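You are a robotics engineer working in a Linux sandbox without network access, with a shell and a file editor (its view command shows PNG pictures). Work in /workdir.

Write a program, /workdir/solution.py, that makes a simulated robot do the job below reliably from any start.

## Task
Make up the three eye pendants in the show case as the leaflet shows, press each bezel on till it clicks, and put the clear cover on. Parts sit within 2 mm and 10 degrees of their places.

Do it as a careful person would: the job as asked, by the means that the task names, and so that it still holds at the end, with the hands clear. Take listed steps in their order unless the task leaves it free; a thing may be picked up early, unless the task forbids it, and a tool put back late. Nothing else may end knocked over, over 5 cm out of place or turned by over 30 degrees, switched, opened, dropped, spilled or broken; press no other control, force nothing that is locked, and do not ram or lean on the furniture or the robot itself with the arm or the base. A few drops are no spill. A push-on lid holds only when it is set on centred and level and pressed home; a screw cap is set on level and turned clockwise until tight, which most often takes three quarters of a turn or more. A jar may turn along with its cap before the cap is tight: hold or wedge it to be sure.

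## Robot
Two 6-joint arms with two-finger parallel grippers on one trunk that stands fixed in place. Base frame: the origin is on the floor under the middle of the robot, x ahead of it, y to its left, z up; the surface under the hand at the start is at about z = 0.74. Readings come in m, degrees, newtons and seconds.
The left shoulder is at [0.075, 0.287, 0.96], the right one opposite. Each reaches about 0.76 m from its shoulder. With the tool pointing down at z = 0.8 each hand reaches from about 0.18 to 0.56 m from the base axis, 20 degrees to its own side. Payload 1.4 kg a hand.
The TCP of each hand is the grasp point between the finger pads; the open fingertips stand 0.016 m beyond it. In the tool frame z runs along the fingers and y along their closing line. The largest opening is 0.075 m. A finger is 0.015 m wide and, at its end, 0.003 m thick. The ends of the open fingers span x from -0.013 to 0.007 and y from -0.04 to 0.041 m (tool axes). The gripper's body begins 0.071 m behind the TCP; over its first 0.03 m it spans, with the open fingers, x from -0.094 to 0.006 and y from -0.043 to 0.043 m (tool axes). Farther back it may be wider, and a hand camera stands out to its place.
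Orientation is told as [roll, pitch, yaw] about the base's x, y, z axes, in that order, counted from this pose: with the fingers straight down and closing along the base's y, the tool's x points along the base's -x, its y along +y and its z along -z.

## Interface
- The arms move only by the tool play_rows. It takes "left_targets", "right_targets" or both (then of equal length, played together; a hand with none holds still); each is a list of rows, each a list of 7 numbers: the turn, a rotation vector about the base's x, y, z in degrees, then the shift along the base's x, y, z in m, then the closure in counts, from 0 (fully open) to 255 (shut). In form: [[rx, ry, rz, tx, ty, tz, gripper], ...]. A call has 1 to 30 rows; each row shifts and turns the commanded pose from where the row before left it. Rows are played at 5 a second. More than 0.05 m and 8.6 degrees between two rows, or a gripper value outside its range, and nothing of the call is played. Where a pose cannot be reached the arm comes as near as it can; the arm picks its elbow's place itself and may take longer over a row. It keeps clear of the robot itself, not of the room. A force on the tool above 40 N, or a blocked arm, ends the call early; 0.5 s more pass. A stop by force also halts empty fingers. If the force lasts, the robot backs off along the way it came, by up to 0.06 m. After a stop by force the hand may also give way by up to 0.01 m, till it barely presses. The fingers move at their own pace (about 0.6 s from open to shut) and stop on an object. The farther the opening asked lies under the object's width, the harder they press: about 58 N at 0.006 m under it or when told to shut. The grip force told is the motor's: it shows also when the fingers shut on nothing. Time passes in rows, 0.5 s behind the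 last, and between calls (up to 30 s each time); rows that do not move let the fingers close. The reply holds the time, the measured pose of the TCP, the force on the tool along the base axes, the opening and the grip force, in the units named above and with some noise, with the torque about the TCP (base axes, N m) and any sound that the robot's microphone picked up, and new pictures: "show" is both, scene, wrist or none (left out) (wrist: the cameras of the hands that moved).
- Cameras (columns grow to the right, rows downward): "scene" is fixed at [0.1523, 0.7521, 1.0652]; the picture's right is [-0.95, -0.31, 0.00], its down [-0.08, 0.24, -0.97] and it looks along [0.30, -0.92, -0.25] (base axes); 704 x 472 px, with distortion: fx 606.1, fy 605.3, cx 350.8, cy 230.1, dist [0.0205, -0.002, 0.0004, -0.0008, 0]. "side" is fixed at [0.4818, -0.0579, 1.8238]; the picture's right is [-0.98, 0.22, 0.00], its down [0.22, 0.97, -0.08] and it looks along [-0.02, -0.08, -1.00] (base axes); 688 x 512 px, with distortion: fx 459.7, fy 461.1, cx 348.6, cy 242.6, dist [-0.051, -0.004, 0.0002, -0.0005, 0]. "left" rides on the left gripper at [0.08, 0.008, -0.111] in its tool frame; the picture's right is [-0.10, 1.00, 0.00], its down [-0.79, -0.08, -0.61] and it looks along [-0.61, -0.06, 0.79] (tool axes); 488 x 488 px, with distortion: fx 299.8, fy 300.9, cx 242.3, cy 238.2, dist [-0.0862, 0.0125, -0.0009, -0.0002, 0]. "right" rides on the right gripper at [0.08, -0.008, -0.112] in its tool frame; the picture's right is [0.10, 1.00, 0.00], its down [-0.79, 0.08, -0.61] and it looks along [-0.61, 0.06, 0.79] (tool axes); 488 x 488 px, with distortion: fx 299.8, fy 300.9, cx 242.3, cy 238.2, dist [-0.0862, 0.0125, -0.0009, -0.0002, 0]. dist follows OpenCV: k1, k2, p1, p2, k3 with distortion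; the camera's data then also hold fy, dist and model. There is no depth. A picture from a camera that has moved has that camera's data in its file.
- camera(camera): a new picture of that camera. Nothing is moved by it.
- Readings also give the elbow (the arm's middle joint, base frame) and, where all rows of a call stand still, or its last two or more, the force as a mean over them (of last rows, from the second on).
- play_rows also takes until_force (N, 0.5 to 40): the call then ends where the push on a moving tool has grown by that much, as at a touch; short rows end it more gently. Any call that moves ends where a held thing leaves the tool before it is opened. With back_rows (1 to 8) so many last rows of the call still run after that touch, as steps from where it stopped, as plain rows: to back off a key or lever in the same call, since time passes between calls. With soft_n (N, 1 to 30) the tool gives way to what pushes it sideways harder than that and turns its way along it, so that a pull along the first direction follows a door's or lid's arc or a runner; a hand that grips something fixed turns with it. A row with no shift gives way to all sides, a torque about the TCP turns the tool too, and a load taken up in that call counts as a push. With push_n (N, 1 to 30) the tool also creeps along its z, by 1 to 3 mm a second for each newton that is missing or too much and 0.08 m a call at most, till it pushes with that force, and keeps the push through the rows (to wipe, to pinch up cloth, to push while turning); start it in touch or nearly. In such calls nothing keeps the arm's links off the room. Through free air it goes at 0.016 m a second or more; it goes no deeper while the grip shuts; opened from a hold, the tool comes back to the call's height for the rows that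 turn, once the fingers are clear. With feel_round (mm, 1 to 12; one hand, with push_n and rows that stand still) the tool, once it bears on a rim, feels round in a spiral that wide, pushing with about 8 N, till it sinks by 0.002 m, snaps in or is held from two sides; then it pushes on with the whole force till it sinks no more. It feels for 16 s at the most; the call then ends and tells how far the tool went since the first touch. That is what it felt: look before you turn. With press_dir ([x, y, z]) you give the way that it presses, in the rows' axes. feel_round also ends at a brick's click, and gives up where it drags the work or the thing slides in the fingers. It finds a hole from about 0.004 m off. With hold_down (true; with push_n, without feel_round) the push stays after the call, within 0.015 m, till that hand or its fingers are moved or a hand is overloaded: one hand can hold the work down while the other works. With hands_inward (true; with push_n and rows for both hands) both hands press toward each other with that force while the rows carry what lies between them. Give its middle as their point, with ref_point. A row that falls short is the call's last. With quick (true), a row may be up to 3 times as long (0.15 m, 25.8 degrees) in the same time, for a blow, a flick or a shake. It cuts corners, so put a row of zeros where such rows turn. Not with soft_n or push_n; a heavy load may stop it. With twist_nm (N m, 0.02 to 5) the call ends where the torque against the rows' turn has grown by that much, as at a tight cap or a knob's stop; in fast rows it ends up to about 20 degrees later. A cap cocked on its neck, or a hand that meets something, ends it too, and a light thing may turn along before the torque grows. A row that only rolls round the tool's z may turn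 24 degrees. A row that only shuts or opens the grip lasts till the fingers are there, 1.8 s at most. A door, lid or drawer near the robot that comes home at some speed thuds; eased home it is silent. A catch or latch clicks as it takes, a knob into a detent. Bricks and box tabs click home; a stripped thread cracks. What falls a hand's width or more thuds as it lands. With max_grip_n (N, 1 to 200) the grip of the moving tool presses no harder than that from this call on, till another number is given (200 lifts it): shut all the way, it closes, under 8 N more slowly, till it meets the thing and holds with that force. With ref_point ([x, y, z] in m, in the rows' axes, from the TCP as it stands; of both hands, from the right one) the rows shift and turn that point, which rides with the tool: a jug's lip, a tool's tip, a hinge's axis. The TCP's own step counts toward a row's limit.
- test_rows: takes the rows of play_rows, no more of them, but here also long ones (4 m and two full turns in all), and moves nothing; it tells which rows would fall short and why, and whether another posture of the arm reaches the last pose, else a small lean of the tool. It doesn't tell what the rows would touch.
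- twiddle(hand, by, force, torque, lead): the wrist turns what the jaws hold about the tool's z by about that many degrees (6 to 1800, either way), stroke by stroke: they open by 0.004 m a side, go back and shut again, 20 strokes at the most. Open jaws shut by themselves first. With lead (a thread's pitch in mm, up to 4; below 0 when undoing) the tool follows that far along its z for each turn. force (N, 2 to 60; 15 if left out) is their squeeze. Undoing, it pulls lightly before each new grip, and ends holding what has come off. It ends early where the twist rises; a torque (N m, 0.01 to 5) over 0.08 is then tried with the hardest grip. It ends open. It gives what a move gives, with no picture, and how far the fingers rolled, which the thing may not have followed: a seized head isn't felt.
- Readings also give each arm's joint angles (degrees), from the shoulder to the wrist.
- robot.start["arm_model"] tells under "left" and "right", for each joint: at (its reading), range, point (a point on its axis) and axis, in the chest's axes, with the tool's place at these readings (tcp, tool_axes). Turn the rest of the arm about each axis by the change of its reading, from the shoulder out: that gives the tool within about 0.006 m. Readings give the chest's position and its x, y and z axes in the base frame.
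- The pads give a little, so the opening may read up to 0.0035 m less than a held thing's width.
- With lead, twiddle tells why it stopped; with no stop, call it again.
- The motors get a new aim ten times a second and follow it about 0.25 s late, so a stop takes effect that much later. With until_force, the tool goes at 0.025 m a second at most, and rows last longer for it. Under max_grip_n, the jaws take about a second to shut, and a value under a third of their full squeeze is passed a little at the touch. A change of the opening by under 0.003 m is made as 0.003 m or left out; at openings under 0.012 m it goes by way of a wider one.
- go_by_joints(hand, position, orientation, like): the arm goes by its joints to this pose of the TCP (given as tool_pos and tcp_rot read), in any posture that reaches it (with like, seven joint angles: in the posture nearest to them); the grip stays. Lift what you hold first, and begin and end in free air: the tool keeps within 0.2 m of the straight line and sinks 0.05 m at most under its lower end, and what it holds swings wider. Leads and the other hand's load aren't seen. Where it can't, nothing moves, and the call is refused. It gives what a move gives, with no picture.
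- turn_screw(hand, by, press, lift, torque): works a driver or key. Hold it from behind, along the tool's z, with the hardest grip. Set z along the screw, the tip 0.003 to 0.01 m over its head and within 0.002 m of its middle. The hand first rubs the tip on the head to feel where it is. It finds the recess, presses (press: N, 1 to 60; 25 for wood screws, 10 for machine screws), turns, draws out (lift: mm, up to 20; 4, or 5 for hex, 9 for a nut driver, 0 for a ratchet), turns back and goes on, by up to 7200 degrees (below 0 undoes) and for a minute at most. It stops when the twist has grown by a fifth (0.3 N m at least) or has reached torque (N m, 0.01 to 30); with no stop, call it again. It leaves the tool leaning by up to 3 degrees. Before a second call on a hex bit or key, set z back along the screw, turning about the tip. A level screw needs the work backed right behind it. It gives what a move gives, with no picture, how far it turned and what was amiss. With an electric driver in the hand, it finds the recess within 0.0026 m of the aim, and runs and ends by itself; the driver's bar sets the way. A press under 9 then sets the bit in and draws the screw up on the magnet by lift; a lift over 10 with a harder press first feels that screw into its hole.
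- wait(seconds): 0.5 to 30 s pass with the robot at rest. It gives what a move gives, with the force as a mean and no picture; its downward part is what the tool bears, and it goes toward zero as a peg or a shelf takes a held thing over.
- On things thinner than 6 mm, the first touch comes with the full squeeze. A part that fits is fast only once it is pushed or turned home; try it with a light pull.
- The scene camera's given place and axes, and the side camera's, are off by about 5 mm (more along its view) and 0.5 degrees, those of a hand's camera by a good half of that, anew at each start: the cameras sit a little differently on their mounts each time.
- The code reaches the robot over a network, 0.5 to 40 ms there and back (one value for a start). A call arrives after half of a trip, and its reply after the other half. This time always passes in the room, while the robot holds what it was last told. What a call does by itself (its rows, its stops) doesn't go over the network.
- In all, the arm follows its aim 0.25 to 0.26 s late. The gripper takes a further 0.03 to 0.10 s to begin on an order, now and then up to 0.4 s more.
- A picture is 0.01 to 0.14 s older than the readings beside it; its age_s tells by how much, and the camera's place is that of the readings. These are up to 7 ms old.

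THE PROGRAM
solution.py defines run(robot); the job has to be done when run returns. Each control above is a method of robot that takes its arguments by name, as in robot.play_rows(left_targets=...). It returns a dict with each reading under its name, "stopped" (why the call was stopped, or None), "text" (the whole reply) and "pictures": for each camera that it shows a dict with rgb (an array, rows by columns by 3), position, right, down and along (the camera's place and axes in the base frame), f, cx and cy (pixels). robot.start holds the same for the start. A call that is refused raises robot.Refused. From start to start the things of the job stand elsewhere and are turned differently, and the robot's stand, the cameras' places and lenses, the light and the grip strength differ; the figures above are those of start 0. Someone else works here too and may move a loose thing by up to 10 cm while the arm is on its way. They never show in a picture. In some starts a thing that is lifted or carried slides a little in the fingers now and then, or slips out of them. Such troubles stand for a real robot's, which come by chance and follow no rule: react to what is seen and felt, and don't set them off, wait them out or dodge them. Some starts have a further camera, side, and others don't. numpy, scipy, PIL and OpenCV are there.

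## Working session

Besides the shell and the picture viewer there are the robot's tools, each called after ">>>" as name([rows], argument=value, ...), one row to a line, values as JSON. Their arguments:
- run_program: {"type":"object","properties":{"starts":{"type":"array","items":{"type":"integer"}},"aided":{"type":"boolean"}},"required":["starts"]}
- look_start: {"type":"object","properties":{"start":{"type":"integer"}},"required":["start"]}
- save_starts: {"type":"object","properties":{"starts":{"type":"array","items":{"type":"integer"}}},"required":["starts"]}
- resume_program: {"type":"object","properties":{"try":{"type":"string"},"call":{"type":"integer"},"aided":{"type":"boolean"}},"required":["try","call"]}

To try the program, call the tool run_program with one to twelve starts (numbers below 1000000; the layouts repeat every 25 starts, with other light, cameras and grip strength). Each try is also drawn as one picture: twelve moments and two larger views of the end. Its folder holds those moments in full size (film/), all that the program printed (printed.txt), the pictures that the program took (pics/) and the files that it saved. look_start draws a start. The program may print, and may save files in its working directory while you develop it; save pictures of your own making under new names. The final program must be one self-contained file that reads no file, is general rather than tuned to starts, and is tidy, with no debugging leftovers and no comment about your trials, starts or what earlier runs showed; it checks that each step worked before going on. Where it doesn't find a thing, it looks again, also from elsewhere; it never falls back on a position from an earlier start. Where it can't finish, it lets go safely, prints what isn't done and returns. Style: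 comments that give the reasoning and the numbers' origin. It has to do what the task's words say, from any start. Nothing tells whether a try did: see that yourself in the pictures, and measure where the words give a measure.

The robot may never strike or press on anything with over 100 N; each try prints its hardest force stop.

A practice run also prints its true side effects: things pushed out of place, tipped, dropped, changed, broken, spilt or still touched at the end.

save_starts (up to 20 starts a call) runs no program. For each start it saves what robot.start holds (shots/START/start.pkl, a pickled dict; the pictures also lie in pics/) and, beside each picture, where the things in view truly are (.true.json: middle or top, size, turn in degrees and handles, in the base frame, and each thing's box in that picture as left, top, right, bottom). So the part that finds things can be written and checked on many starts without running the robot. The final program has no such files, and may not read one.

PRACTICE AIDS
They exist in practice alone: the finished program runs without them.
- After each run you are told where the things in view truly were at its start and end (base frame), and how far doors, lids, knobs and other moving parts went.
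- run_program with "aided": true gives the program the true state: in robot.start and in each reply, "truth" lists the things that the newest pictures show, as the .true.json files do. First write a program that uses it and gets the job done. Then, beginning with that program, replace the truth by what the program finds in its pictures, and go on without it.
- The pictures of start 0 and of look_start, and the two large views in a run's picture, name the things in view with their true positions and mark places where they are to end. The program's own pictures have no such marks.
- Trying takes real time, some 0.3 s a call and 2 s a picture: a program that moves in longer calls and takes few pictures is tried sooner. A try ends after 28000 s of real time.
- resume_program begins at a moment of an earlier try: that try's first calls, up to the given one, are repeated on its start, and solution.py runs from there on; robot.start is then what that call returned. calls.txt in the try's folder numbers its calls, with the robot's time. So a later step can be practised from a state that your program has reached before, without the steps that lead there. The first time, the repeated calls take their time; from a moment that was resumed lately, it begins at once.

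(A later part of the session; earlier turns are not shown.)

>>> run_program(starts=[264,265,266,267,268,269,270,271,272,274,275,276])

```text
start 264: the program ran to its end; ended at 790 s after 496 calls; force stops 0; side effects: none; picture: runs/053_start264/film.png
truly, at the start (base frame, m): show case middle [0.568, -0.021, 0.755], turned 7.0 degrees; locket back middle [0.405, -0.026, 0.744], turned -128.0 degrees; locket eye middle [0.521, 0.23, 0.746], turned 18.0 degrees; locket back middle [0.72, -0.17, 0.744], turned 174.0 degrees; locket eye middle [0.638, 0.219, 0.746], turned -153.0 degrees; locket back middle [0.544, -0.218, 0.744], turned -159.0 degrees; locket eye middle [0.362, 0.126, 0.746], turned -96.0 degrees; case cover middle [0.529, 0.119, 0.766], turned 13.0 degrees; snap bezel middle [0.319, -0.185, 0.745], turned 32.0 degrees; snap bezel middle [0.523, -0.325, 0.745], turned -108.0 degrees; snap bezel middle [0.349, -0.297, 0.745], turned 112.0 degrees; clay horn middle [0.45, 0.53, 0.76], turned -90.0 degrees; clay horn middle [0.508, 0.53, 0.76], turned -90.0 degrees; drying board middle [0.46, 0.285, 0.747], turned -90.0 degrees; dragon eye middle [0.45, 0.655, 0.75], turned -65.0 degrees; clay horn middle [0.566, 0.53, 0.76], turned -90.0 degrees
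truly, at the end (base frame, m): show case middle [0.545, -0.012, 0.755], turned 6.0 degrees; locket back middle [0.489, -0.016, 0.77], turned 5.0 degrees; locket eye middle [0.49, -0.02, 0.778], turned -13.0 degrees; locket back middle [0.545, -0.01, 0.77], turned 8.0 degrees; locket eye middle [0.546, -0.015, 0.778], turned -170.0 degrees; locket back middle [0.601, -0.005, 0.77], turned 2.0 degrees; locket eye middle [0.602, -0.009, 0.778], turned -100.0 degrees; case cover middle [0.546, -0.012, 0.784], turned 6.0 degrees; snap bezel middle [0.49, -0.02, 0.776], turned 43.0 degrees; snap bezel middle [0.546, -0.015, 0.776], turned -83.0 degrees; snap bezel middle [0.601, -0.009, 0.776], turned 159.0 degrees; drying board middle [0.46, 0.285, 0.747], turned -90.0 degrees; clay horn middle [0.45, 0.53, 0.76], turned -90.0 degrees; clay horn middle [0.508, 0.53, 0.76], turned -90.0 degrees; clay horn middle [0.566, 0.53, 0.76], turned -90.0 degrees; dragon eye middle [0.45, 0.655, 0.75], turned -65.0 degrees
Trying again, because the gold back is not where it was.
The three pendants are made up and the cover is on.

start 265: the program ran to its end; ended at 713 s after 456 calls; force stops 0; side effects: none; picture: runs/053_start265/film.png
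truly, at the start (base frame, m): show case middle [0.323, -0.07, 0.755], turned -3.0 degrees; locket back middle [0.531, -0.385, 0.744], turned 145.0 degrees; locket eye middle [0.526, -0.16, 0.746], turned -56.0 degrees; locket back middle [0.511, -0.058, 0.744], turned -94.0 degrees; locket eye middle [0.423, 0.254, 0.751], turned 148.0 degrees; locket back middle [0.432, -0.215, 0.744], turned 7.0 degrees; locket eye middle [0.388, 0.013, 0.746], turned -72.0 degrees; case cover middle [0.582, 0.177, 0.766], turned -108.0 degrees; snap bezel middle [0.626, -0.289, 0.745], turned 51.0 degrees; snap bezel middle [0.465, 0.074, 0.745], turned 152.0 degrees; snap bezel middle [0.621, -0.198, 0.745], turned -84.0 degrees; drying board middle [0.435, 0.213, 0.747], turned -125.0 degrees; clay horn middle [0.45, 0.43, 0.76], turned -90.0 degrees; clay horn middle [0.508, 0.43, 0.76], turned -90.0 degrees
truly, at the end (base frame, m): show case middle [0.323, -0.07, 0.755], turned -3.0 degrees; locket back middle [0.267, -0.064, 0.77], turned -3.0 degrees; locket eye middle [0.267, -0.069, 0.778], turned -6.0 degrees; locket back middle [0.323, -0.069, 0.77], turned -5.0 degrees; locket eye middle [0.322, -0.073, 0.778], turned 124.0 degrees; locket back middle [0.379, -0.071, 0.77], turned -2.0 degrees; locket eye middle [0.379, -0.076, 0.778], turned -84.0 degrees; case cover middle [0.322, -0.07, 0.784], turned 177.0 degrees; snap bezel middle [0.267, -0.069, 0.776], turned 112.0 degrees; snap bezel middle [0.322, -0.073, 0.776], turned 131.0 degrees; snap bezel middle [0.379, -0.076, 0.776], turned -65.0 degrees; clay horn middle [0.45, 0.43, 0.76], turned -90.0 degrees; drying board middle [0.435, 0.213, 0.747], turned -125.0 degrees; clay horn middle [0.508, 0.43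, 0.76], turned -90.0 degrees; dragon eye middle [0.45, 0.555, 0.75], turned -65.0 degrees; clay horn middle [0.566, 0.43, 0.76], turned -90.0 degrees
Trying again, because the gold back is not where it was.
The three pendants are made up and the cover is on.

start 266: the program ran to its end; ended at 760 s after 483 calls; force stops 0; side effects: none; picture: runs/053_start266/film.png
truly, at the start (base frame, m): show case middle [0.626, -0.072, 0.755], turned -48.0 degrees; locket back middle [0.541, -0.29, 0.744], turned 120.0 degrees; locket eye middle [0.334, 0.112, 0.751], turned 160.0 degrees; locket back middle [0.336, -0.303, 0.744], turned 96.0 degrees; locket eye middle [0.533, 0.262, 0.746], turned -4.0 degrees; locket back middle [0.665, -0.405, 0.744], turned -95.0 degrees; locket eye middle [0.478, -0.094, 0.746], turned -23.0 degrees; case cover middle [0.686, 0.209, 0.766], turned -90.0 degrees; snap bezel middle [0.334, -0.173, 0.745], turned -86.0 degrees; snap bezel middle [0.523, 0.126, 0.745], turned -104.0 degrees; snap bezel middle [0.469, -0.189, 0.745], turned -157.0 degrees; clay horn middle [0.5, 0.38, 0.76], turned -90.0 degrees; dragon eye middle [0.5, 0.505, 0.75], turned -65.0 degrees; drying board middle [0.38, 0.064, 0.747], turned -78.0 degrees; clay horn middle [0.558, 0.38, 0.76], turned -90.0 degrees; clay eyelid middle [0.583, 0.483, 0.757], turned -94.0 degrees
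truly, at the end (base frame, m): show case middle [0.614, -0.076, 0.755], turned -48.0 degrees; locket back middle [0.578, -0.033, 0.77], turned -49.0 degrees; locket eye middle [0.575, -0.036, 0.778], turned 178.0 degrees; locket back middle [0.616, -0.075, 0.77], turned -48.0 degrees; locket eye middle [0.612, -0.077, 0.778], turned -52.0 degrees; locket back middle [0.653, -0.116, 0.77], turned -47.0 degrees; locket eye middle [0.65, -0.119, 0.778], turned -23.0 degrees; case cover middle [0.615, -0.076, 0.784], turned 132.0 degrees; snap bezel middle [0.575, -0.036, 0.776], turned -87.0 degrees; snap bezel middle [0.613, -0.078, 0.776], turned -153.0 degrees; snap bezel middle [0.65, -0.119, 0.776], turned -160.0 degrees; clay horn middle [0.5, 0.38, 0.76], turned -90.0 degrees; clay horn middle [0.558, 0.38, 0.76], turned -90.0 degrees; dragon eye middle [0.5, 0.505, 0.75], turned -65.0 degrees; drying board middle [0.38, 0.064, 0.747], turned -78.0 degrees; clay horn middle [0.616, 0.38, 0.76], turned -90.0 degrees
The three pendants are made up and the cover is on.

start 267: the program ran to its end; ended at 884 s after 588 calls; force stops 0; side effects: none; picture: runs/053_start267/film.png
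truly, at the start (base frame, m): show case middle [0.507, 0.032, 0.755], turned -178.0 degrees; locket back middle [0.263, -0.228, 0.744], turned -47.0 degrees; locket eye middle [0.447, 0.258, 0.754], turned 58.0 degrees; locket back middle [0.471, -0.37, 0.744], turned 165.0 degrees; locket eye middle [0.342, 0.346, 0.746], turned -20.0 degrees; locket back middle [0.555, -0.157, 0.744], turned -109.0 degrees; locket eye middle [0.396, 0.287, 0.754], turned 118.0 degrees; case cover middle [0.575, 0.31, 0.766], turned -89.0 degrees; snap bezel middle [0.576, -0.076, 0.745], turned 27.0 degrees; snap bezel middle [0.299, -0.064, 0.745], turned -123.0 degrees; snap bezel middle [0.567, 0.173, 0.745], turned -135.0 degrees; drying board middle [0.425, 0.275, 0.747], turned -61.0 degrees; clay horn middle [0.45, 0.53, 0.76], turned -90.0 degrees; clay horn middle [0.508, 0.53, 0.76], turned -90.0 degrees; clay horn middle [0.566, 0.53, 0.76], turned -90.0 degrees
truly, at the end (base frame, m): show case middle [0.508, 0.032, 0.755], turned -178.0 degrees; locket back middle [0.564, 0.033, 0.77], turned -177.0 degrees; locket eye middle [0.564, 0.037, 0.778], turned 104.0 degrees; locket back middle [0.508, 0.03, 0.77], turned -178.0 degrees; locket eye middle [0.508, 0.034, 0.779], turned -58.0 degrees; locket back middle [0.452, 0.028, 0.77], turned -174.0 degrees; locket eye middle [0.452, 0.032, 0.778], turned 90.0 degrees; case cover middle [0.508, 0.032, 0.784], turned -178.0 degrees; snap bezel middle [0.564, 0.037, 0.776], turned 28.0 degrees; snap bezel middle [0.508, 0.034, 0.776], turned -76.0 degrees; snap bezel middle [0.452, 0.032, 0.776], turned -165.0 degrees; drying board middle [0.424, 0.275, 0.747], turned -61.0 degrees; clay horn middle [0.508, 0.53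, 0.76], turned -90.0 degrees; clay horn middle [0.566, 0.53, 0.76], turned -90.0 degrees; dragon eye middle [0.45, 0.655, 0.75], turned -65.0 degrees; clay horn middle [0.624, 0.53, 0.76], turned -90.0 degrees
Trying again, because a finger has landed on something beside the green eye.
Trying again, because the fingers do not come down round the green eye.
Trying again, because the gold bezel is not where it was.
The three pendants are made up and the cover is on.

start 268: the program ran to its end; ended at 717 s after 458 calls; force stops 0; side effects: none; picture: runs/053_start268/film.png
truly, at the start (base frame, m): show case middle [0.347, -0.203, 0.755], turned -3.0 degrees; locket back middle [0.556, -0.29, 0.744], turned 180.0 degrees; locket eye middle [0.574, 0.018, 0.746], turned 65.0 degrees; locket back middle [0.38, -0.303, 0.744], turned -36.0 degrees; locket eye middle [0.551, 0.209, 0.746], turned 149.0 degrees; locket back middle [0.541, -0.372, 0.744], turned 124.0 degrees; locket eye middle [0.624, 0.136, 0.746], turned -46.0 degrees; case cover middle [0.351, -0.016, 0.766], turned 67.0 degrees; snap bezel middle [0.618, -0.237, 0.745], turned 174.0 degrees; snap bezel middle [0.521, -0.164, 0.745], turned -171.0 degrees; snap bezel middle [0.491, -0.084, 0.745], turned 80.0 degrees; clay horn middle [0.45, 0.43, 0.76], turned -90.0 degrees; dragon eye middle [0.45, 0.555, 0.75], turned -65.0 degrees; clay horn middle [0.508, 0.43, 0.76], turned -90.0 degrees; clay eyelid middle [0.533, 0.533, 0.757], turned -94.0 degrees; clay horn middle [0.566, 0.43, 0.76], turned -90.0 degrees
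truly, at the end (base frame, m): show case middle [0.347, -0.203, 0.755], turned -3.0 degrees; locket back middle [0.291, -0.198, 0.77], turned -1.0 degrees; locket eye middle [0.291, -0.203, 0.778], turned 96.0 degrees; locket back middle [0.347, -0.201, 0.77], turned -2.0 degrees; locket eye middle [0.347, -0.206, 0.778], turned 80.0 degrees; locket back middle [0.403, -0.205, 0.77], turned -3.0 degrees; locket eye middle [0.403, -0.209, 0.778], turned -94.0 degrees; case cover middle [0.346, -0.203, 0.784], turned -3.0 degrees; snap bezel middle [0.291, -0.203, 0.776], turned -135.0 degrees; snap bezel middle [0.347, -0.206, 0.776], turned -170.0 degrees; snap bezel middle [0.403, -0.209, 0.776], turned 61.0 degrees; drying board middle [0.504, 0.209, 0.747], turned -82.0 degrees; clay horn middle [0.624, 0.43, 0.76], turned -90.0 degrees
The three pendants are made up and the cover is on.

start 269: the program ran to its end; ended at 766 s after 494 calls; force stops 0; side effects: none; picture: runs/053_start269/film.png
truly, at the start (base frame, m): show case middle [0.361, -0.162, 0.755], turned 74.0 degrees; locket back middle [0.539, -0.259, 0.744], turned -88.0 degrees; locket eye middle [0.635, 0.105, 0.746], turned -159.0 degrees; locket back middle [0.466, -0.483, 0.744], turned -101.0 degrees; locket eye middle [0.345, 0.029, 0.752], turned -172.0 degrees; locket back middle [0.351, 0.009, 0.744], turned 14.0 degrees; locket eye middle [0.386, 0.181, 0.746], turned -32.0 degrees; case cover middle [0.548, 0.142, 0.766], turned 95.0 degrees; snap bezel middle [0.555, -0.049, 0.745], turned -85.0 degrees; snap bezel middle [0.505, -0.364, 0.745], turned 73.0 degrees; snap bezel middle [0.492, -0.159, 0.745], turned 131.0 degrees; drying board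 middle [0.46, 0.085, 0.747], turned -90.0 degrees; clay horn middle [0.45, 0.33, 0.76], turned -90.0 degrees; clay horn middle [0.508, 0.33, 0.76], turned -90.0 degrees; clay horn middle [0.566, 0.33, 0.76], turned -90.0 degrees; dragon eye middle [0.45, 0.455, 0.75], turned -65.0 degrees
truly, at the end (base frame, m): show case middle [0.361, -0.162, 0.755], turned 74.0 degrees; locket back middle [0.345, -0.215, 0.77], turned 77.0 degrees; locket eye middle [0.349, -0.215, 0.778], turned 142.0 degrees; locket back middle [0.36, -0.161, 0.77], turned 74.0 degrees; locket eye middle [0.365, -0.162, 0.778], turned -173.0 degrees; locket back middle [0.376, -0.107, 0.77], turned 74.0 degrees; locket eye middle [0.38, -0.108, 0.778], turned -59.0 degrees; case cover middle [0.362, -0.162, 0.784], turned 74.0 degrees; snap bezel middle [0.349, -0.216, 0.776], turned -95.0 degrees; snap bezel middle [0.365, -0.162, 0.776], turned 112.0 degrees; snap bezel middle [0.38, -0.108, 0.776], turned 141.0 degrees; clay horn middle [0.45, 0.33, 0.76], turned -90.0 degrees; dragon eye middle [0.45, 0.455, 0.75], turned -65.0 degrees; clay horn middle [0.508, 0.33, 0.76], turned -90.0 degrees; clay eyelid middle [0.533, 0.433, 0.757], turned -94.0 degrees; clay horn middle [0.566, 0.33, 0.76], turned -90.0 degrees
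Trying again, because the silver back is not where it was.
Trying again, because the green eye is not where it was.
The three pendants are made up and the cover is on.

start 270: the program ran to its end; ended at 751 s after 501 calls; force stops 0; side effects: none; picture: runs/053_start270/film.png
truly, at the start (base frame, m): show case middle [0.525, -0.07, 0.755], turned -81.0 degrees; locket back middle [0.273, -0.25, 0.744], turned 9.0 degrees; locket eye middle [0.365, -0.156, 0.752], turned -16.0 degrees; locket back middle [0.611, -0.239, 0.744], turned 78.0 degrees; locket eye middle [0.433, 0.335, 0.746], turned -168.0 degrees; locket back middle [0.378, -0.14, 0.744], turned 152.0 degrees; locket eye middle [0.421, -0.013, 0.752], turned -65.0 degrees; case cover middle [0.567, 0.182, 0.766], turned -100.0 degrees; snap bezel middle [0.635, -0.337, 0.745], turned -110.0 degrees; snap bezel middle [0.399, -0.029, 0.745], turned 108.0 degrees; snap bezel middle [0.371, -0.266, 0.745], turned -171.0 degrees; clay horn middle [0.45, 0.43, 0.76], turned -90.0 degrees; dragon eye middle [0.45, 0.555, 0.75], turned -65.0 degrees; clay horn middle [0.508, 0.43, 0.76], turned -90.0 degrees; clay eyelid middle [0.533, 0.533, 0.757], turned -94.0 degrees; clay horn middle [0.566, 0.43, 0.76], turned -90.0 degrees
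truly, at the end (base frame, m): show case middle [0.525, -0.07, 0.755], turned -81.0 degrees; locket back middle [0.518, -0.014, 0.77], turned -82.0 degrees; locket eye middle [0.514, -0.015, 0.778], turned -41.0 degrees; locket back middle [0.527, -0.069, 0.77], turned -81.0 degrees; locket eye middle [0.522, -0.07, 0.778], turned 150.0 degrees; locket back middle [0.536, -0.125, 0.77], turned -80.0 degrees; locket eye middle [0.532, -0.126, 0.778], turned -81.0 degrees; case cover middle [0.526, -0.07, 0.784], turned -81.0 degrees; snap bezel middle [0.514, -0.015, 0.776], turned -84.0 degrees; snap bezel middle [0.523, -0.07, 0.776], turned 99.0 degrees; snap bezel middle [0.532, -0.126, 0.776], turned -161.0 degrees; clay horn middle [0.45, 0.43, 0.76], turned -90.0 degrees; clay horn middle [0.508, 0.43, 0.76], turned -90.0 degrees; drying board middle [0.46, 0.185, 0.747], turned -90.0 degrees; dragon eye middle [0.45, 0.555, 0.75], turned -65.0 degrees; clay horn middle [0.566, 0.43, 0.76], turned -90.0 degrees
The three pendants are made up and the cover is on.

start 271: the program ran to its end; ended at 652 s after 422 calls; force stops 0; side effects: none; picture: runs/053_start271/film.png
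truly, at the start (base frame, m): show case middle [0.431, -0.052, 0.755], turned -172.0 degrees; locket back middle [0.559, -0.242, 0.744], turned -49.0 degrees; locket eye middle [0.64, 0.016, 0.746], turned 120.0 degrees; locket back middle [0.614, -0.065, 0.744], turned 12.0 degrees; locket eye middle [0.423, 0.068, 0.746], turned 95.0 degrees; locket back middle [0.636, -0.158, 0.744], turned 51.0 degrees; locket eye middle [0.405, 0.196, 0.746], turned 169.0 degrees; case cover middle [0.574, 0.295, 0.766], turned 112.0 degrees; snap bezel middle [0.418, -0.156, 0.745], turned 88.0 degrees; snap bezel middle [0.574, 0.147, 0.745], turned 16.0 degrees; snap bezel middle [0.419, -0.251, 0.745], turned -121.0 degrees; drying board middle [0.46, 0.185, 0.747], turned -90.0 degrees; clay horn middle [0.45, 0.43, 0.76], turned -90.0 degrees; clay horn middle [0.508, 0.43, 0.76], turned -90.0 degrees
truly, at the end (base frame, m): show case middle [0.432, -0.052, 0.755], turned -172.0 degrees; locket back middle [0.488, -0.045, 0.77], turned -170.0 degrees; locket eye middle [0.487, -0.04, 0.778], turned 110.0 degrees; locket back middle [0.432, -0.054, 0.77], turned -170.0 degrees; locket eye middle [0.431, -0.05, 0.778], turned 96.0 degrees; locket back middle [0.377, -0.061, 0.77], turned -172.0 degrees; locket eye middle [0.376, -0.057, 0.778], turned 138.0 degrees; case cover middle [0.432, -0.052, 0.784], turned 9.0 degrees; snap bezel middle [0.487, -0.04, 0.776], turned 87.0 degrees; snap bezel middle [0.431, -0.049, 0.776], turned -14.0 degrees; snap bezel middle [0.376, -0.057, 0.776], turned -92.0 degrees; clay horn middle [0.45, 0.43, 0.76], turned -90.0 degrees; clay horn middle [0.508, 0.43, 0.76], turned -90.0 degrees; drying board middle [0.46, 0.185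, 0.747], turned -90.0 degrees; dragon eye middle [0.45, 0.555, 0.75], turned -65.0 degrees; clay horn middle [0.566, 0.43, 0.76], turned -90.0 degrees
The three pendants are made up and the cover is on.

start 272: the program ran to its end; ended at 727 s after 476 calls; force stops 0; side effects: none; picture: runs/053_start272/film.png
truly, at the start (base frame, m): show case middle [0.572, -0.007, 0.755], turned 94.0 degrees; locket back middle [0.361, 0.147, 0.744], turned 151.0 degrees; locket eye middle [0.402, -0.042, 0.755], turned -25.0 degrees; locket back middle [0.35, -0.168, 0.744], turned -118.0 degrees; locket eye middle [0.355, 0.225, 0.746], turned 128.0 degrees; locket back middle [0.399, -0.026, 0.744], turned -1.0 degrees; locket eye middle [0.422, 0.075, 0.746], turned -75.0 degrees; case cover middle [0.577, 0.348, 0.766], turned 65.0 degrees; snap bezel middle [0.511, -0.235, 0.745], turned -42.0 degrees; snap bezel middle [0.647, -0.195, 0.745], turned 171.0 degrees; snap bezel middle [0.602, -0.266, 0.745], turned -101.0 degrees; clay horn middle [0.45, 0.53, 0.76], turned -90.0 degrees; clay horn middle [0.508, 0.53, 0.76], turned -90.0 degrees; drying board middle [0.46, 0.285, 0.747], turned -90.0 degrees; dragon eye middle [0.45, 0.655, 0.75], turned -65.0 degrees; clay horn middle [0.566, 0.53, 0.76], turned -90.0 degrees
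truly, at the end (base frame, m): show case middle [0.572, -0.007, 0.755], turned 94.0 degrees; locket back middle [0.575, -0.062, 0.77], turned 94.0 degrees; locket eye middle [0.579, -0.062, 0.778], turned -24.0 degrees; locket back middle [0.571, -0.007, 0.77], turned 96.0 degrees; locket eye middle [0.575, -0.006, 0.778], turned 107.0 degrees; locket back middle [0.567, 0.049, 0.77], turned 97.0 degrees; locket eye middle [0.571, 0.049, 0.778], turned -74.0 degrees; case cover middle [0.572, -0.007, 0.784], turned 94.0 degrees; snap bezel middle [0.579, -0.062, 0.776], turned -24.0 degrees; snap bezel middle [0.575, -0.006, 0.776], turned -159.0 degrees; snap bezel middle [0.571, 0.049, 0.776], turned -71.0 degrees; drying board middle [0.46, 0.285, 0.747], turned -90.0 degrees; clay horn middle [0.45, 0.53, 0.76], turned -90.0 degrees; clay horn middle [0.508, 0.53, 0.76], turned -90.0 degrees; clay horn middle [0.566, 0.53, 0.76], turned -90.0 degrees; dragon eye middle [0.45, 0.655, 0.75], turned -65.0 degrees
Trying again, because the green eye is not where it was.
Trying again, because the silver back is not where it was.
The three pendants are made up and the cover is on.

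start 274: the program ran to its end; ended at 791 s after 521 calls; force stops 0; side effects: none; picture: runs/053_start274/film.png
truly, at the start (base frame, m): show case middle [0.541, -0.059, 0.755], turned -78.0 degrees; locket back middle [0.41, -0.167, 0.744], turned 75.0 degrees; locket eye middle [0.543, 0.18, 0.746], turned 65.0 degrees; locket back middle [0.315, -0.254, 0.744], turned 102.0 degrees; locket eye middle [0.431, 0.294, 0.746], turned -161.0 degrees; locket back middle [0.49, -0.35, 0.744], turned -84.0 degrees; locket eye middle [0.423, -0.103, 0.746], turned -101.0 degrees; case cover middle [0.634, 0.232, 0.766], turned -102.0 degrees; snap bezel middle [0.365, -0.069, 0.745], turned 165.0 degrees; snap bezel middle [0.572, -0.342, 0.745], turned 28.0 degrees; snap bezel middle [0.634, -0.23, 0.745], turned -14.0 degrees; drying board middle [0.46, 0.185, 0.747], turned -90.0 degrees; clay horn middle [0.45, 0.43, 0.76], turned -90.0 degrees; clay horn middle [0.508, 0.43, 0.76], turned -90.0 degrees; clay horn middle [0.566, 0.43, 0.76], turned -90.0 degrees; clay horn middle [0.624, 0.43, 0.76], turned -90.0 degrees
truly, at the end (base frame, m): show case middle [0.541, -0.059, 0.755], turned -78.0 degrees; locket back middle [0.532, -0.004, 0.77], turned -79.0 degrees; locket eye middle [0.528, -0.005, 0.778], turned 46.0 degrees; locket back middle [0.543, -0.059, 0.77], turned -78.0 degrees; locket eye middle [0.539, -0.06, 0.778], turned 98.0 degrees; locket back middle [0.555, -0.113, 0.77], turned -77.0 degrees; locket eye middle [0.55, -0.115, 0.778], turned -107.0 degrees; case cover middle [0.541, -0.06, 0.784], turned -78.0 degrees; snap bezel middle [0.527, -0.005, 0.776], turned -176.0 degrees; snap bezel middle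 [0.539, -0.06, 0.776], turned 57.0 degrees; snap bezel middle [0.55, -0.114, 0.776], turned -30.0 degrees; clay horn middle [0.45, 0.43, 0.76], turned -90.0 degrees; clay horn middle [0.508, 0.43, 0.76], turned -90.0 degrees; drying board middle [0.461, 0.185, 0.747], turned -90.0 degrees; dragon eye middle [0.45, 0.555, 0.75], turned -65.0 degrees; clay horn middle [0.566, 0.43, 0.76], turned -90.0 degrees
Trying again, because the fingers do not come down round the blue eye.
Trying again, because the cover does not come down in its place.
The three pendants are made up and the cover is on.

start 275: the program ran to its end; ended at 629 s after 409 calls; force stops 0; side effects: none; picture: runs/053_start275/film.png
truly, at the start (base frame, m): show case middle [0.56, -0.04, 0.755], turned -82.0 degrees; locket back middle [0.564, -0.315, 0.744], turned -163.0 degrees; locket eye middle [0.418, -0.084, 0.746], turned -24.0 degrees; locket back middle [0.358, -0.172, 0.744], turned 165.0 degrees; locket eye middle [0.378, 0.284, 0.75], turned 85.0 degrees; locket back middle [0.413, -0.406, 0.744], turned -103.0 degrees; locket eye middle [0.381, 0.073, 0.746], turned 158.0 degrees; case cover middle [0.575, 0.21, 0.766], turned -75.0 degrees; snap bezel middle [0.703, -0.366, 0.745], turned -13.0 degrees; snap bezel middle [0.586, -0.192, 0.745], turned 145.0 degrees; snap bezel middle [0.505, -0.467, 0.745], turned -143.0 degrees; drying board middle [0.424, 0.198, 0.747], turned -82.0 degrees; clay horn middle [0.45, 0.43, 0.76], turned -90.0 degrees; clay horn middle [0.508, 0.43, 0.76], turned -90.0 degrees
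truly, at the end (base frame, m): show case middle [0.56, -0.04, 0.755], turned -82.0 degrees; locket back middle [0.554, 0.016, 0.77], turned -84.0 degrees; locket eye middle [0.55, 0.015, 0.778], turned -1.0 degrees; locket back middle [0.562, -0.039, 0.77], turned -83.0 degrees; locket eye middle [0.557, -0.04, 0.778], turned 82.0 degrees; locket back middle [0.57, -0.095, 0.77], turned -83.0 degrees; locket eye middle [0.565, -0.096, 0.778], turned 127.0 degrees; case cover middle [0.56, -0.04, 0.784], turned -82.0 degrees; snap bezel middle [0.55, 0.015, 0.776], turned 26.0 degrees; snap bezel middle [0.557, -0.04, 0.776], turned 164.0 degrees; snap bezel middle [0.565, -0.096, 0.776], turned -104.0 degrees; clay horn middle [0.45, 0.43, 0.76], turned -90.0 degrees; drying board middle [0.424, 0.198, 0.747], turned -82.0 degrees; clay horn middle [0.508, 0.43, 0.76], turned -90.0 degrees; dragon eye middle [0.45, 0.555, 0.75], turned -65.0 degrees; clay horn middle [0.566, 0.43, 0.76], turned -90.0 degrees
The three pendants are made up and the cover is on.

start 276: the program ran to its end; ended at 719 s after 474 calls; force stops 0; side effects: none; picture: runs/053_start276/film.png
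truly, at the start (base frame, m): show case middle [0.563, -0.002, 0.755], turned -88.0 degrees; locket back middle [0.363, -0.213, 0.744], turned 84.0 degrees; locket eye middle [0.588, 0.269, 0.746], turned -84.0 degrees; locket back middle [0.599, -0.244, 0.744], turned 87.0 degrees; locket eye middle [0.452, 0.138, 0.746], turned -128.0 degrees; locket back middle [0.461, 0.021, 0.744], turned -108.0 degrees; locket eye middle [0.37, 0.068, 0.746], turned 81.0 degrees; case cover middle [0.643, 0.373, 0.766], turned -20.0 degrees; snap bezel middle [0.511, -0.159, 0.745], turned 132.0 degrees; snap bezel middle [0.481, -0.241, 0.745], turned 22.0 degrees; snap bezel middle [0.385, -0.086, 0.745], turned 148.0 degrees; drying board middle [0.46, 0.285, 0.747], turned -90.0 degrees
truly, at the end (base frame, m): show case middle [0.563, -0.002, 0.755], turned -88.0 degrees; locket back middle [0.562, 0.054, 0.77], turned -89.0 degrees; locket eye middle [0.557, 0.054, 0.778], turned -102.0 degrees; locket back middle [0.565, -0.002, 0.77], turned -89.0 degrees; locket eye middle [0.561, -0.002, 0.778], turned -149.0 degrees; locket back middle [0.567, -0.058, 0.77], turned -87.0 degrees; locket eye middle [0.563, -0.057, 0.778], turned 51.0 degrees; case cover middle [0.563, -0.002, 0.784], turned -88.0 degrees; snap bezel middle [0.557, 0.054, 0.776], turned 143.0 degrees; snap bezel middle [0.56, -0.002, 0.776], turned 42.0 degrees; snap bezel middle [0.563, -0.058, 0.776], turned 139.0 degrees; drying board middle [0.46, 0.285, 0.747], turned -90.0 degrees; clay horn middle [0.45, 0.53, 0.76], turned -90.0 degrees; clay horn middle [0.508, 0.53, 0.76], turned -90.0 degrees; clay horn middle [0.566, 0.53, 0.76], turned -90.0 degrees; dragon eye middle [0.45, 0.655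, 0.75], turned -65.0 degrees
Trying again, because the cover does not come down in its place.
The three pendants are made up and the cover is on.
```

```bash
cd /workdir && cmp solution.py tmp/final_053.py && echo identical && wc -l solution.py && python -W ignore lint.py; echo '--- file access / aids / debugging:'; grep -nE "open\(|imread|imwrite|pickle|np\.load|np\.save|truth|DBG|os\.|sys\.|sleep" solution.py; echo '--- comments on trials:'; grep -niE "start [0-9]|run [0-9]|trial|practice|earlier run|tries showed|in tests|observed|was seen|measured in" solution.py; echo '--- prints:'; grep -n "print(" solution.py; echo '--- long lines:'; awk 'length>120{print FILENAME": "FNR": "length}' solution.py; ls
```

```text
identical
2203 solution.py
2203 lines; long: [2075] dbg: []
unused arg floor_shift part
unused def run
undefined []
--- file access / aids / debugging:
--- comments on trials:
15:    """A step did not come off; the message says what was seen or felt."""
644:# Measured in pictures: a wooden base, a red pad on it, and on that three brass rings with a gap.
739:# Profiles as circles (radius, height), measured in close pictures. The cover's is that of its knob.
788:        self.vague = False          # it was seen at too flat an angle to tell how it is turned
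--- prints:
2170:                print(f"Trying again, because {latest}.")
2182:                print(f"While clearing away, {trouble}.")
2200:        print("The three pendants are made up and the cover is on.")
2202:        print(f"Stopped, because {trouble}. Not in place: {', '.join(part.name for part in undone)}.")
--- long lines:
solution.py: 2075: 121
an1.py
an2.py
an3.py
an4.py
an5.py
an7.py
build.py
casebundle.py
casefit.py
casetool.py
data.py
dev.py
dev_log.py
e1.py
e10.py
e11.py
e12.py
e13.py
e14.py
e15.py
e16.py
e2.py
e20.py
e21.py
e22.py
e23.py
e3.py
e4.py
e5.py
e6.py
e7.py
e8.py
e9.py
ed.py
explib.py
kin.py
lay.py
lay2.py
lint.py
mock.py
o.sh
pics
pm.py
pv.py
reach.py
res.py
resume.py
runs
s.sh
sheet.py
shots
snap.py
solution.py
src
start0
t1.py
t10.py
t100.py
t101.py
t102.py
t103.py
t104.py
t11.py
t12.py
t13.py
t14.py
t15.py
t16.py
t17.py
t18.py
t19.py
t2.py
t20.py
t21.py
t22.py
t23.py
t24.py
t25.py
t26.py
t27.py
t28.py
t29.py
t3.py
t30.py
t31.py
t32.py
t33.py
t34.py
t35.py
t36.py
t37.py
t38.py
t39.py
t4.py
t40.py
t41.py
t42.py
t43.py
t44.py
t45.py
t46.py
t47.py
t48.py
t49.py
t5.py
t50.py
t51.py
t52.py
t53.py
t54.py
t55.py
t56.py
t57.py
t58.py
t59.py
t6.py
t60.py
t61.py
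t62.py
t63.py
t64.py
t65.py
t66.py
t67.py
t68.py
t69.py
t7.py
t70.py
t71.py
t72.py
t73.py
t74.py
t75.py
t76.py
t77.py
t78.py
t79.py
t8.py
t80.py
t81.py
t82.py
t83.py
t84.py
t85.py
t86.py
t87.py
t88.py
t89.py
t9.py
t90.py
t91.py
t92.py
t93.py
t94.py
t95.py
t96.sh
t97.py
t98.py
t99.py
tmp
tr.py
vis.py
why.py
```

```bash
cd /workdir && sed -n 1,140p solution.py
```

```text
"""Make up three eye pendants in the show case and put its cover on."""
import functools

import cv2
import numpy as np
from scipy import ndimage
from scipy.spatial.transform import Rotation

MM, DEG = 0.001, np.pi / 180
TABLE = 0.74
X, Y, Z = np.eye(3)


class Trouble(Exception):
    """A step did not come off; the message says what was seen or felt."""


class Lost(Trouble):
    """A thing was looked for from all round, in vain."""


# ---------------------------------------------------------------- geometry

def turn(axis, angle):
    """Rotation matrix about a unit axis; a stack of them for an array of angles."""
    cross = np.cross(np.eye(3), axis)
    angle = np.asarray(angle, float)[..., None, None]
    return np.eye(3) + np.sin(angle) * cross + (1 - np.cos(angle)) * (cross @ cross)


def frame(axes=np.eye(3), origin=(0, 0, 0)):
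    """A 4 x 4 pose, or a stack of poses."""
    axes, origin = np.asarray(axes), np.asarray(origin)
    pose = np.zeros(np.broadcast_shapes(axes.shape[:-2], origin.shape[:-1]) + (4, 4))
    pose[..., :3, :3], pose[..., :3, 3], pose[..., 3, 3] = axes, origin, 1
    return pose


def small(twist):
    """The pose that turns by twist[:3] and shifts by twist[3:]."""
    return frame(cv2.Rodrigues(np.array(twist[:3], float))[0], twist[3:])


def twist_of(pose):
    return np.r_[Rotation.from_matrix(pose[:3, :3]).as_rotvec(), pose[:3, 3]]


def carry(pose, points):
    return np.asarray(points) @ pose[:3, :3].T + pose[:3, 3]


def wrap(angle, period=2 * np.pi):
    return (angle + period / 2) % period - period / 2


def heading(vector):
    return np.arctan2(vector[..., 1], vector[..., 0])


def level(angle):
    """The level unit vector with this heading."""
    return np.stack([np.cos(angle), np.sin(angle), np.zeros_like(angle)], -1)


def hand_axes(yaw, lean):
    """Tool axes with a level closing line and the fingers leaning out along the heading yaw."""
    return turn(Z, yaw) @ turn(Y, np.pi - np.asarray(lean))


inv, norm = np.linalg.inv, np.linalg.norm

# ---------------------------------------------------------------- the arm's links

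# Link lengths and ranges are those of robot.start["arm_model"].
SHOULDER = np.array([0.06, 0.3, 0.9598])
JOINT_AXES = [Z, Y, Y, Y, X, Z]
LINKS = np.array([[0.02, 0, 0], [0, 0, 0.264], [-0.0602, 0, 0.245], [0, 0, 0.074],
                  [0, 0, 0], [0.044, 0, 0.1662]])
# The ranges are cut short by the few degrees that friction and a press add to a motor's aim. The elbow
# stays bent by 22 degrees: that costs 10 mm of reach, and a straighter one reads friction as a large force.
LOWEST = np.array([-100, -30, 36, -78, -75, -110]) * DEG
HIGHEST = np.array([100, 110, 165, 82, 75, 110]) * DEG


def link_frames(side, q):
    """The frame behind each of the six joints, and the tool's."""
    axes, origin, frames = np.eye(3), SHOULDER * [1, side, 1], []
    for axis, angle, link in zip(JOINT_AXES, q, LINKS):
        axes = axes @ turn(axis, angle)
        frames.append(frame(axes, origin))
        origin = origin + axes @ link
    return frames + [frame(axes, origin)]


def tool_pose(side, q):
    return link_frames(side, q)[-1]


def jacobian(side, q, point=(0, 0, 0)):
    """Turn and shift of a point of the tool for a unit turn of each joint (base axes)."""
    *frames, tool = link_frames(side, q)
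    axes = np.array([f[:3, :3] @ axis for f, axis in zip(frames, JOINT_AXES)])
    levers = carry(tool, point) - np.array([f[:3, 3] for f in frames])
    return np.vstack([axes.T, np.cross(axes, levers).T])


def solve_joints(side, pose):
    """Joint angles for a tool pose or a stack of them.

    A pose too far away gives the nearest one, with the elbow just outside its range.
    """
    axes = pose[..., :3, :3]
    wrist = pose[..., :3, 3] - axes @ LINKS[5] - SHOULDER * [1, side, 1]
    swing = heading(wrist)
    axes = turn(Z, -swing) @ axes
    tilt = -np.arcsin(np.clip(axes[..., 1, 2], -1, 1))
    pitch = np.arctan2(axes[..., 0, 2], axes[..., 2, 2]) % (2 * np.pi)
    roll = heading((turn(X, -tilt) @ turn(Y, -pitch) @ axes)[..., 0])
    out = norm(wrist[..., :2], axis=-1) - LINKS[0, 0] - LINKS[3, 2] * np.sin(pitch)
    up = wrist[..., 2] - LINKS[3, 2] * np.cos(pitch)
    upper, fore = LINKS[1, 2], norm(LINKS[2])
    cosine = (out**2 + up**2 - upper**2 - fore**2) / (2 * upper * fore)
    bend = np.arccos(np.clip(cosine, -1, np.cos(22 * DEG)))
    lift = np.arctan2(out, up) - np.arctan2(fore * np.sin(bend), upper + fore * np.cos(bend))
    elbow = bend + np.arctan2(-LINKS[2, 0], LINKS[2, 2])
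    return np.stack([swing, lift, elbow, pitch - lift - elbow, tilt, roll], -1)


def in_range(q):
    return ((q >= LOWEST) & (q <= HIGHEST)).all(-1)


# ---------------------------------------------------------------- moving an arm

# A joint comes to rest short of its aim by about this much, whichever way it went.
FRICTION = np.array([0.35, 0.9, 0.45, 0.4, 0.42, 0.45]) * DEG
# Torque for a radian between aim and joint, from pressing the fingertips on the table.
STIFFNESS = np.array([80, 76, 80, 19, 15, 12.])
WIDEST = 0.075
# The fingertips' corner on the camera's side (tool frame): their lowest point when they lean out.
```

```bash
cd /workdir && ls runs | tail -14; d=$(ls -d runs/053* | head -1); echo $d; ls $d; cat res.py | head -70; for p in runs/053*; do echo "== $p"; cat $p/printed.txt | head -12; done
```

```text
052_start262
052_start263
053_start264
053_start265
053_start266
053_start267
053_start268
053_start269
053_start270
053_start271
053_start272
053_start274
053_start275
053_start276
runs/053_start264
calls.txt
film
film.png
pics
printed.txt
solution.py
"res.py run: troubles and special events per start"
import glob,sys,re
for d in sorted(glob.glob('runs/'+sys.argv[1]+'_*')):
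    t=open(d+'/out.txt').read(); L=t.splitlines()
    tr=[re.sub(r'the (left|right) arm was stopped: stopped in row \d+ \(\w+ hand\): ','',l).replace('TROUBLE ','').replace('the ','').split(';')[0][:52] for l in L if 'TROUBLE' in l or 'CRASH' in l]
    print(d[14:],'mv',t.count('  move'),'drag',t.count('drag 1'),'took',t.count('took'),[re.sub(' +',' ',l) for l in L if 'drew' in l] or '','|'.join(tr[:int((sys.argv[2:] or [6])[0])]),len(tr) if len(tr)>6 else '')
== runs/053_start264
Trying again, because the gold back is not where it was.
The three pendants are made up and the cover is on.
== runs/053_start265
Trying again, because the gold back is not where it was.
The three pendants are made up and the cover is on.
== runs/053_start266
The three pendants are made up and the cover is on.
== runs/053_start267
Trying again, because a finger has landed on something beside the green eye.
Trying again, because the fingers do not come down round the green eye.
Trying again, because the gold bezel is not where it was.
The three pendants are made up and the cover is on.
== runs/053_start268
The three pendants are made up and the cover is on.
== runs/053_start269
Trying again, because the silver back is not where it was.
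Trying again, because the green eye is not where it was.
The three pendants are made up and the cover is on.
== runs/053_start270
The three pendants are made up and the cover is on.
== runs/053_start271
The three pendants are made up and the cover is on.
== runs/053_start272
Trying again, because the green eye is not where it was.
Trying again, because the silver back is not where it was.
The three pendants are made up and the cover is on.
== runs/053_start274
Trying again, because the fingers do not come down round the blue eye.
Trying again, because the cover does not come down in its place.
The three pendants are made up and the cover is on.
== runs/053_start275
The three pendants are made up and the cover is on.
== runs/053_start276
Trying again, because the cover does not come down in its place.
The three pendants are made up and the cover is on.
```

```bash
cd /workdir; sed -n 2068,2080p solution.py; sed -n 2155,2203p solution.py
```

```text
            except Lost:
                if not part.misfit or part.kind == "eye":
                    raise
                # It was let go over its seat and shows nowhere else, so the jaws feel for it there.
                self.take_back(part, np.zeros(3))
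                return False
            if part.tumbled and part.kind in ("back", "bezel") and not part.perched:
                tell_side([self.look_at(part.grip_point, swing=swing * DEG, lean=25 * DEG) for swing in (40, -40)], part)
                self.locate(part)
            if part.misfit and part.kind in ("eye", "bezel") and not over_case(self.rig, part.pose):
                # The fault may lie with the part beneath, or have dislodged it.
                part.misfit = not self.fit_in(self.parts[self.parts.index(part) - len(SEATS)])
                return False
            if arm.closure == 255 and arm.opening > 5 * MM:
                arm.grip(arm.opening + 8 * MM)
            arm.rise(0.03)

    def persist(self, step, *part):
        """Repeat a step till it is done, clearing up after each trouble."""
        patience, trouble = 16, None
        while patience > 0:
            try:
                if trouble:
                    self.recover(*part)
                trouble = self.trying = None
                if step(*part):
                    return
            except (Trouble, self.robot.Refused, ValueError) as latest:     # a fit may fail on a blank picture
                print(f"Trying again, because {latest}.")
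                trouble = latest
            patience -= 6 if isinstance(trouble, Lost) else 1
        raise Trouble(trouble or f"the {part[0].name} does not go into its place")

    def withdraw(self):
        """Leave the hands empty and clear of the work."""
        for step in (self.recover, self.recover, self.put_down_here, self.arm.park):
            try:
                if step == self.arm.park or self.in_hand:
                    step()
            except (Trouble, self.robot.Refused) as trouble:
                print(f"While clearing away, {trouble}.")

    def put_down_here(self):
        self.arm.land(self.arm.tip_height() - TABLE - self.in_hand.grip_height)
        self.let_go(self.in_hand)


def run(robot):
    job = Job(robot)
    undone = list(job.parts)
    try:
        job.persist(job.survey)
        for part in job.parts:
            if part.kind == "eye":
                job.persist(job.lay_flat, part)
        while undone:
            job.persist(job.fit_in, undone[0])
            undone.pop(0)
        print("The three pendants are made up and the cover is on.")
    except Trouble as trouble:
        print(f"Stopped, because {trouble}. Not in place: {', '.join(part.name for part in undone)}.")
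    job.withdraw()
```

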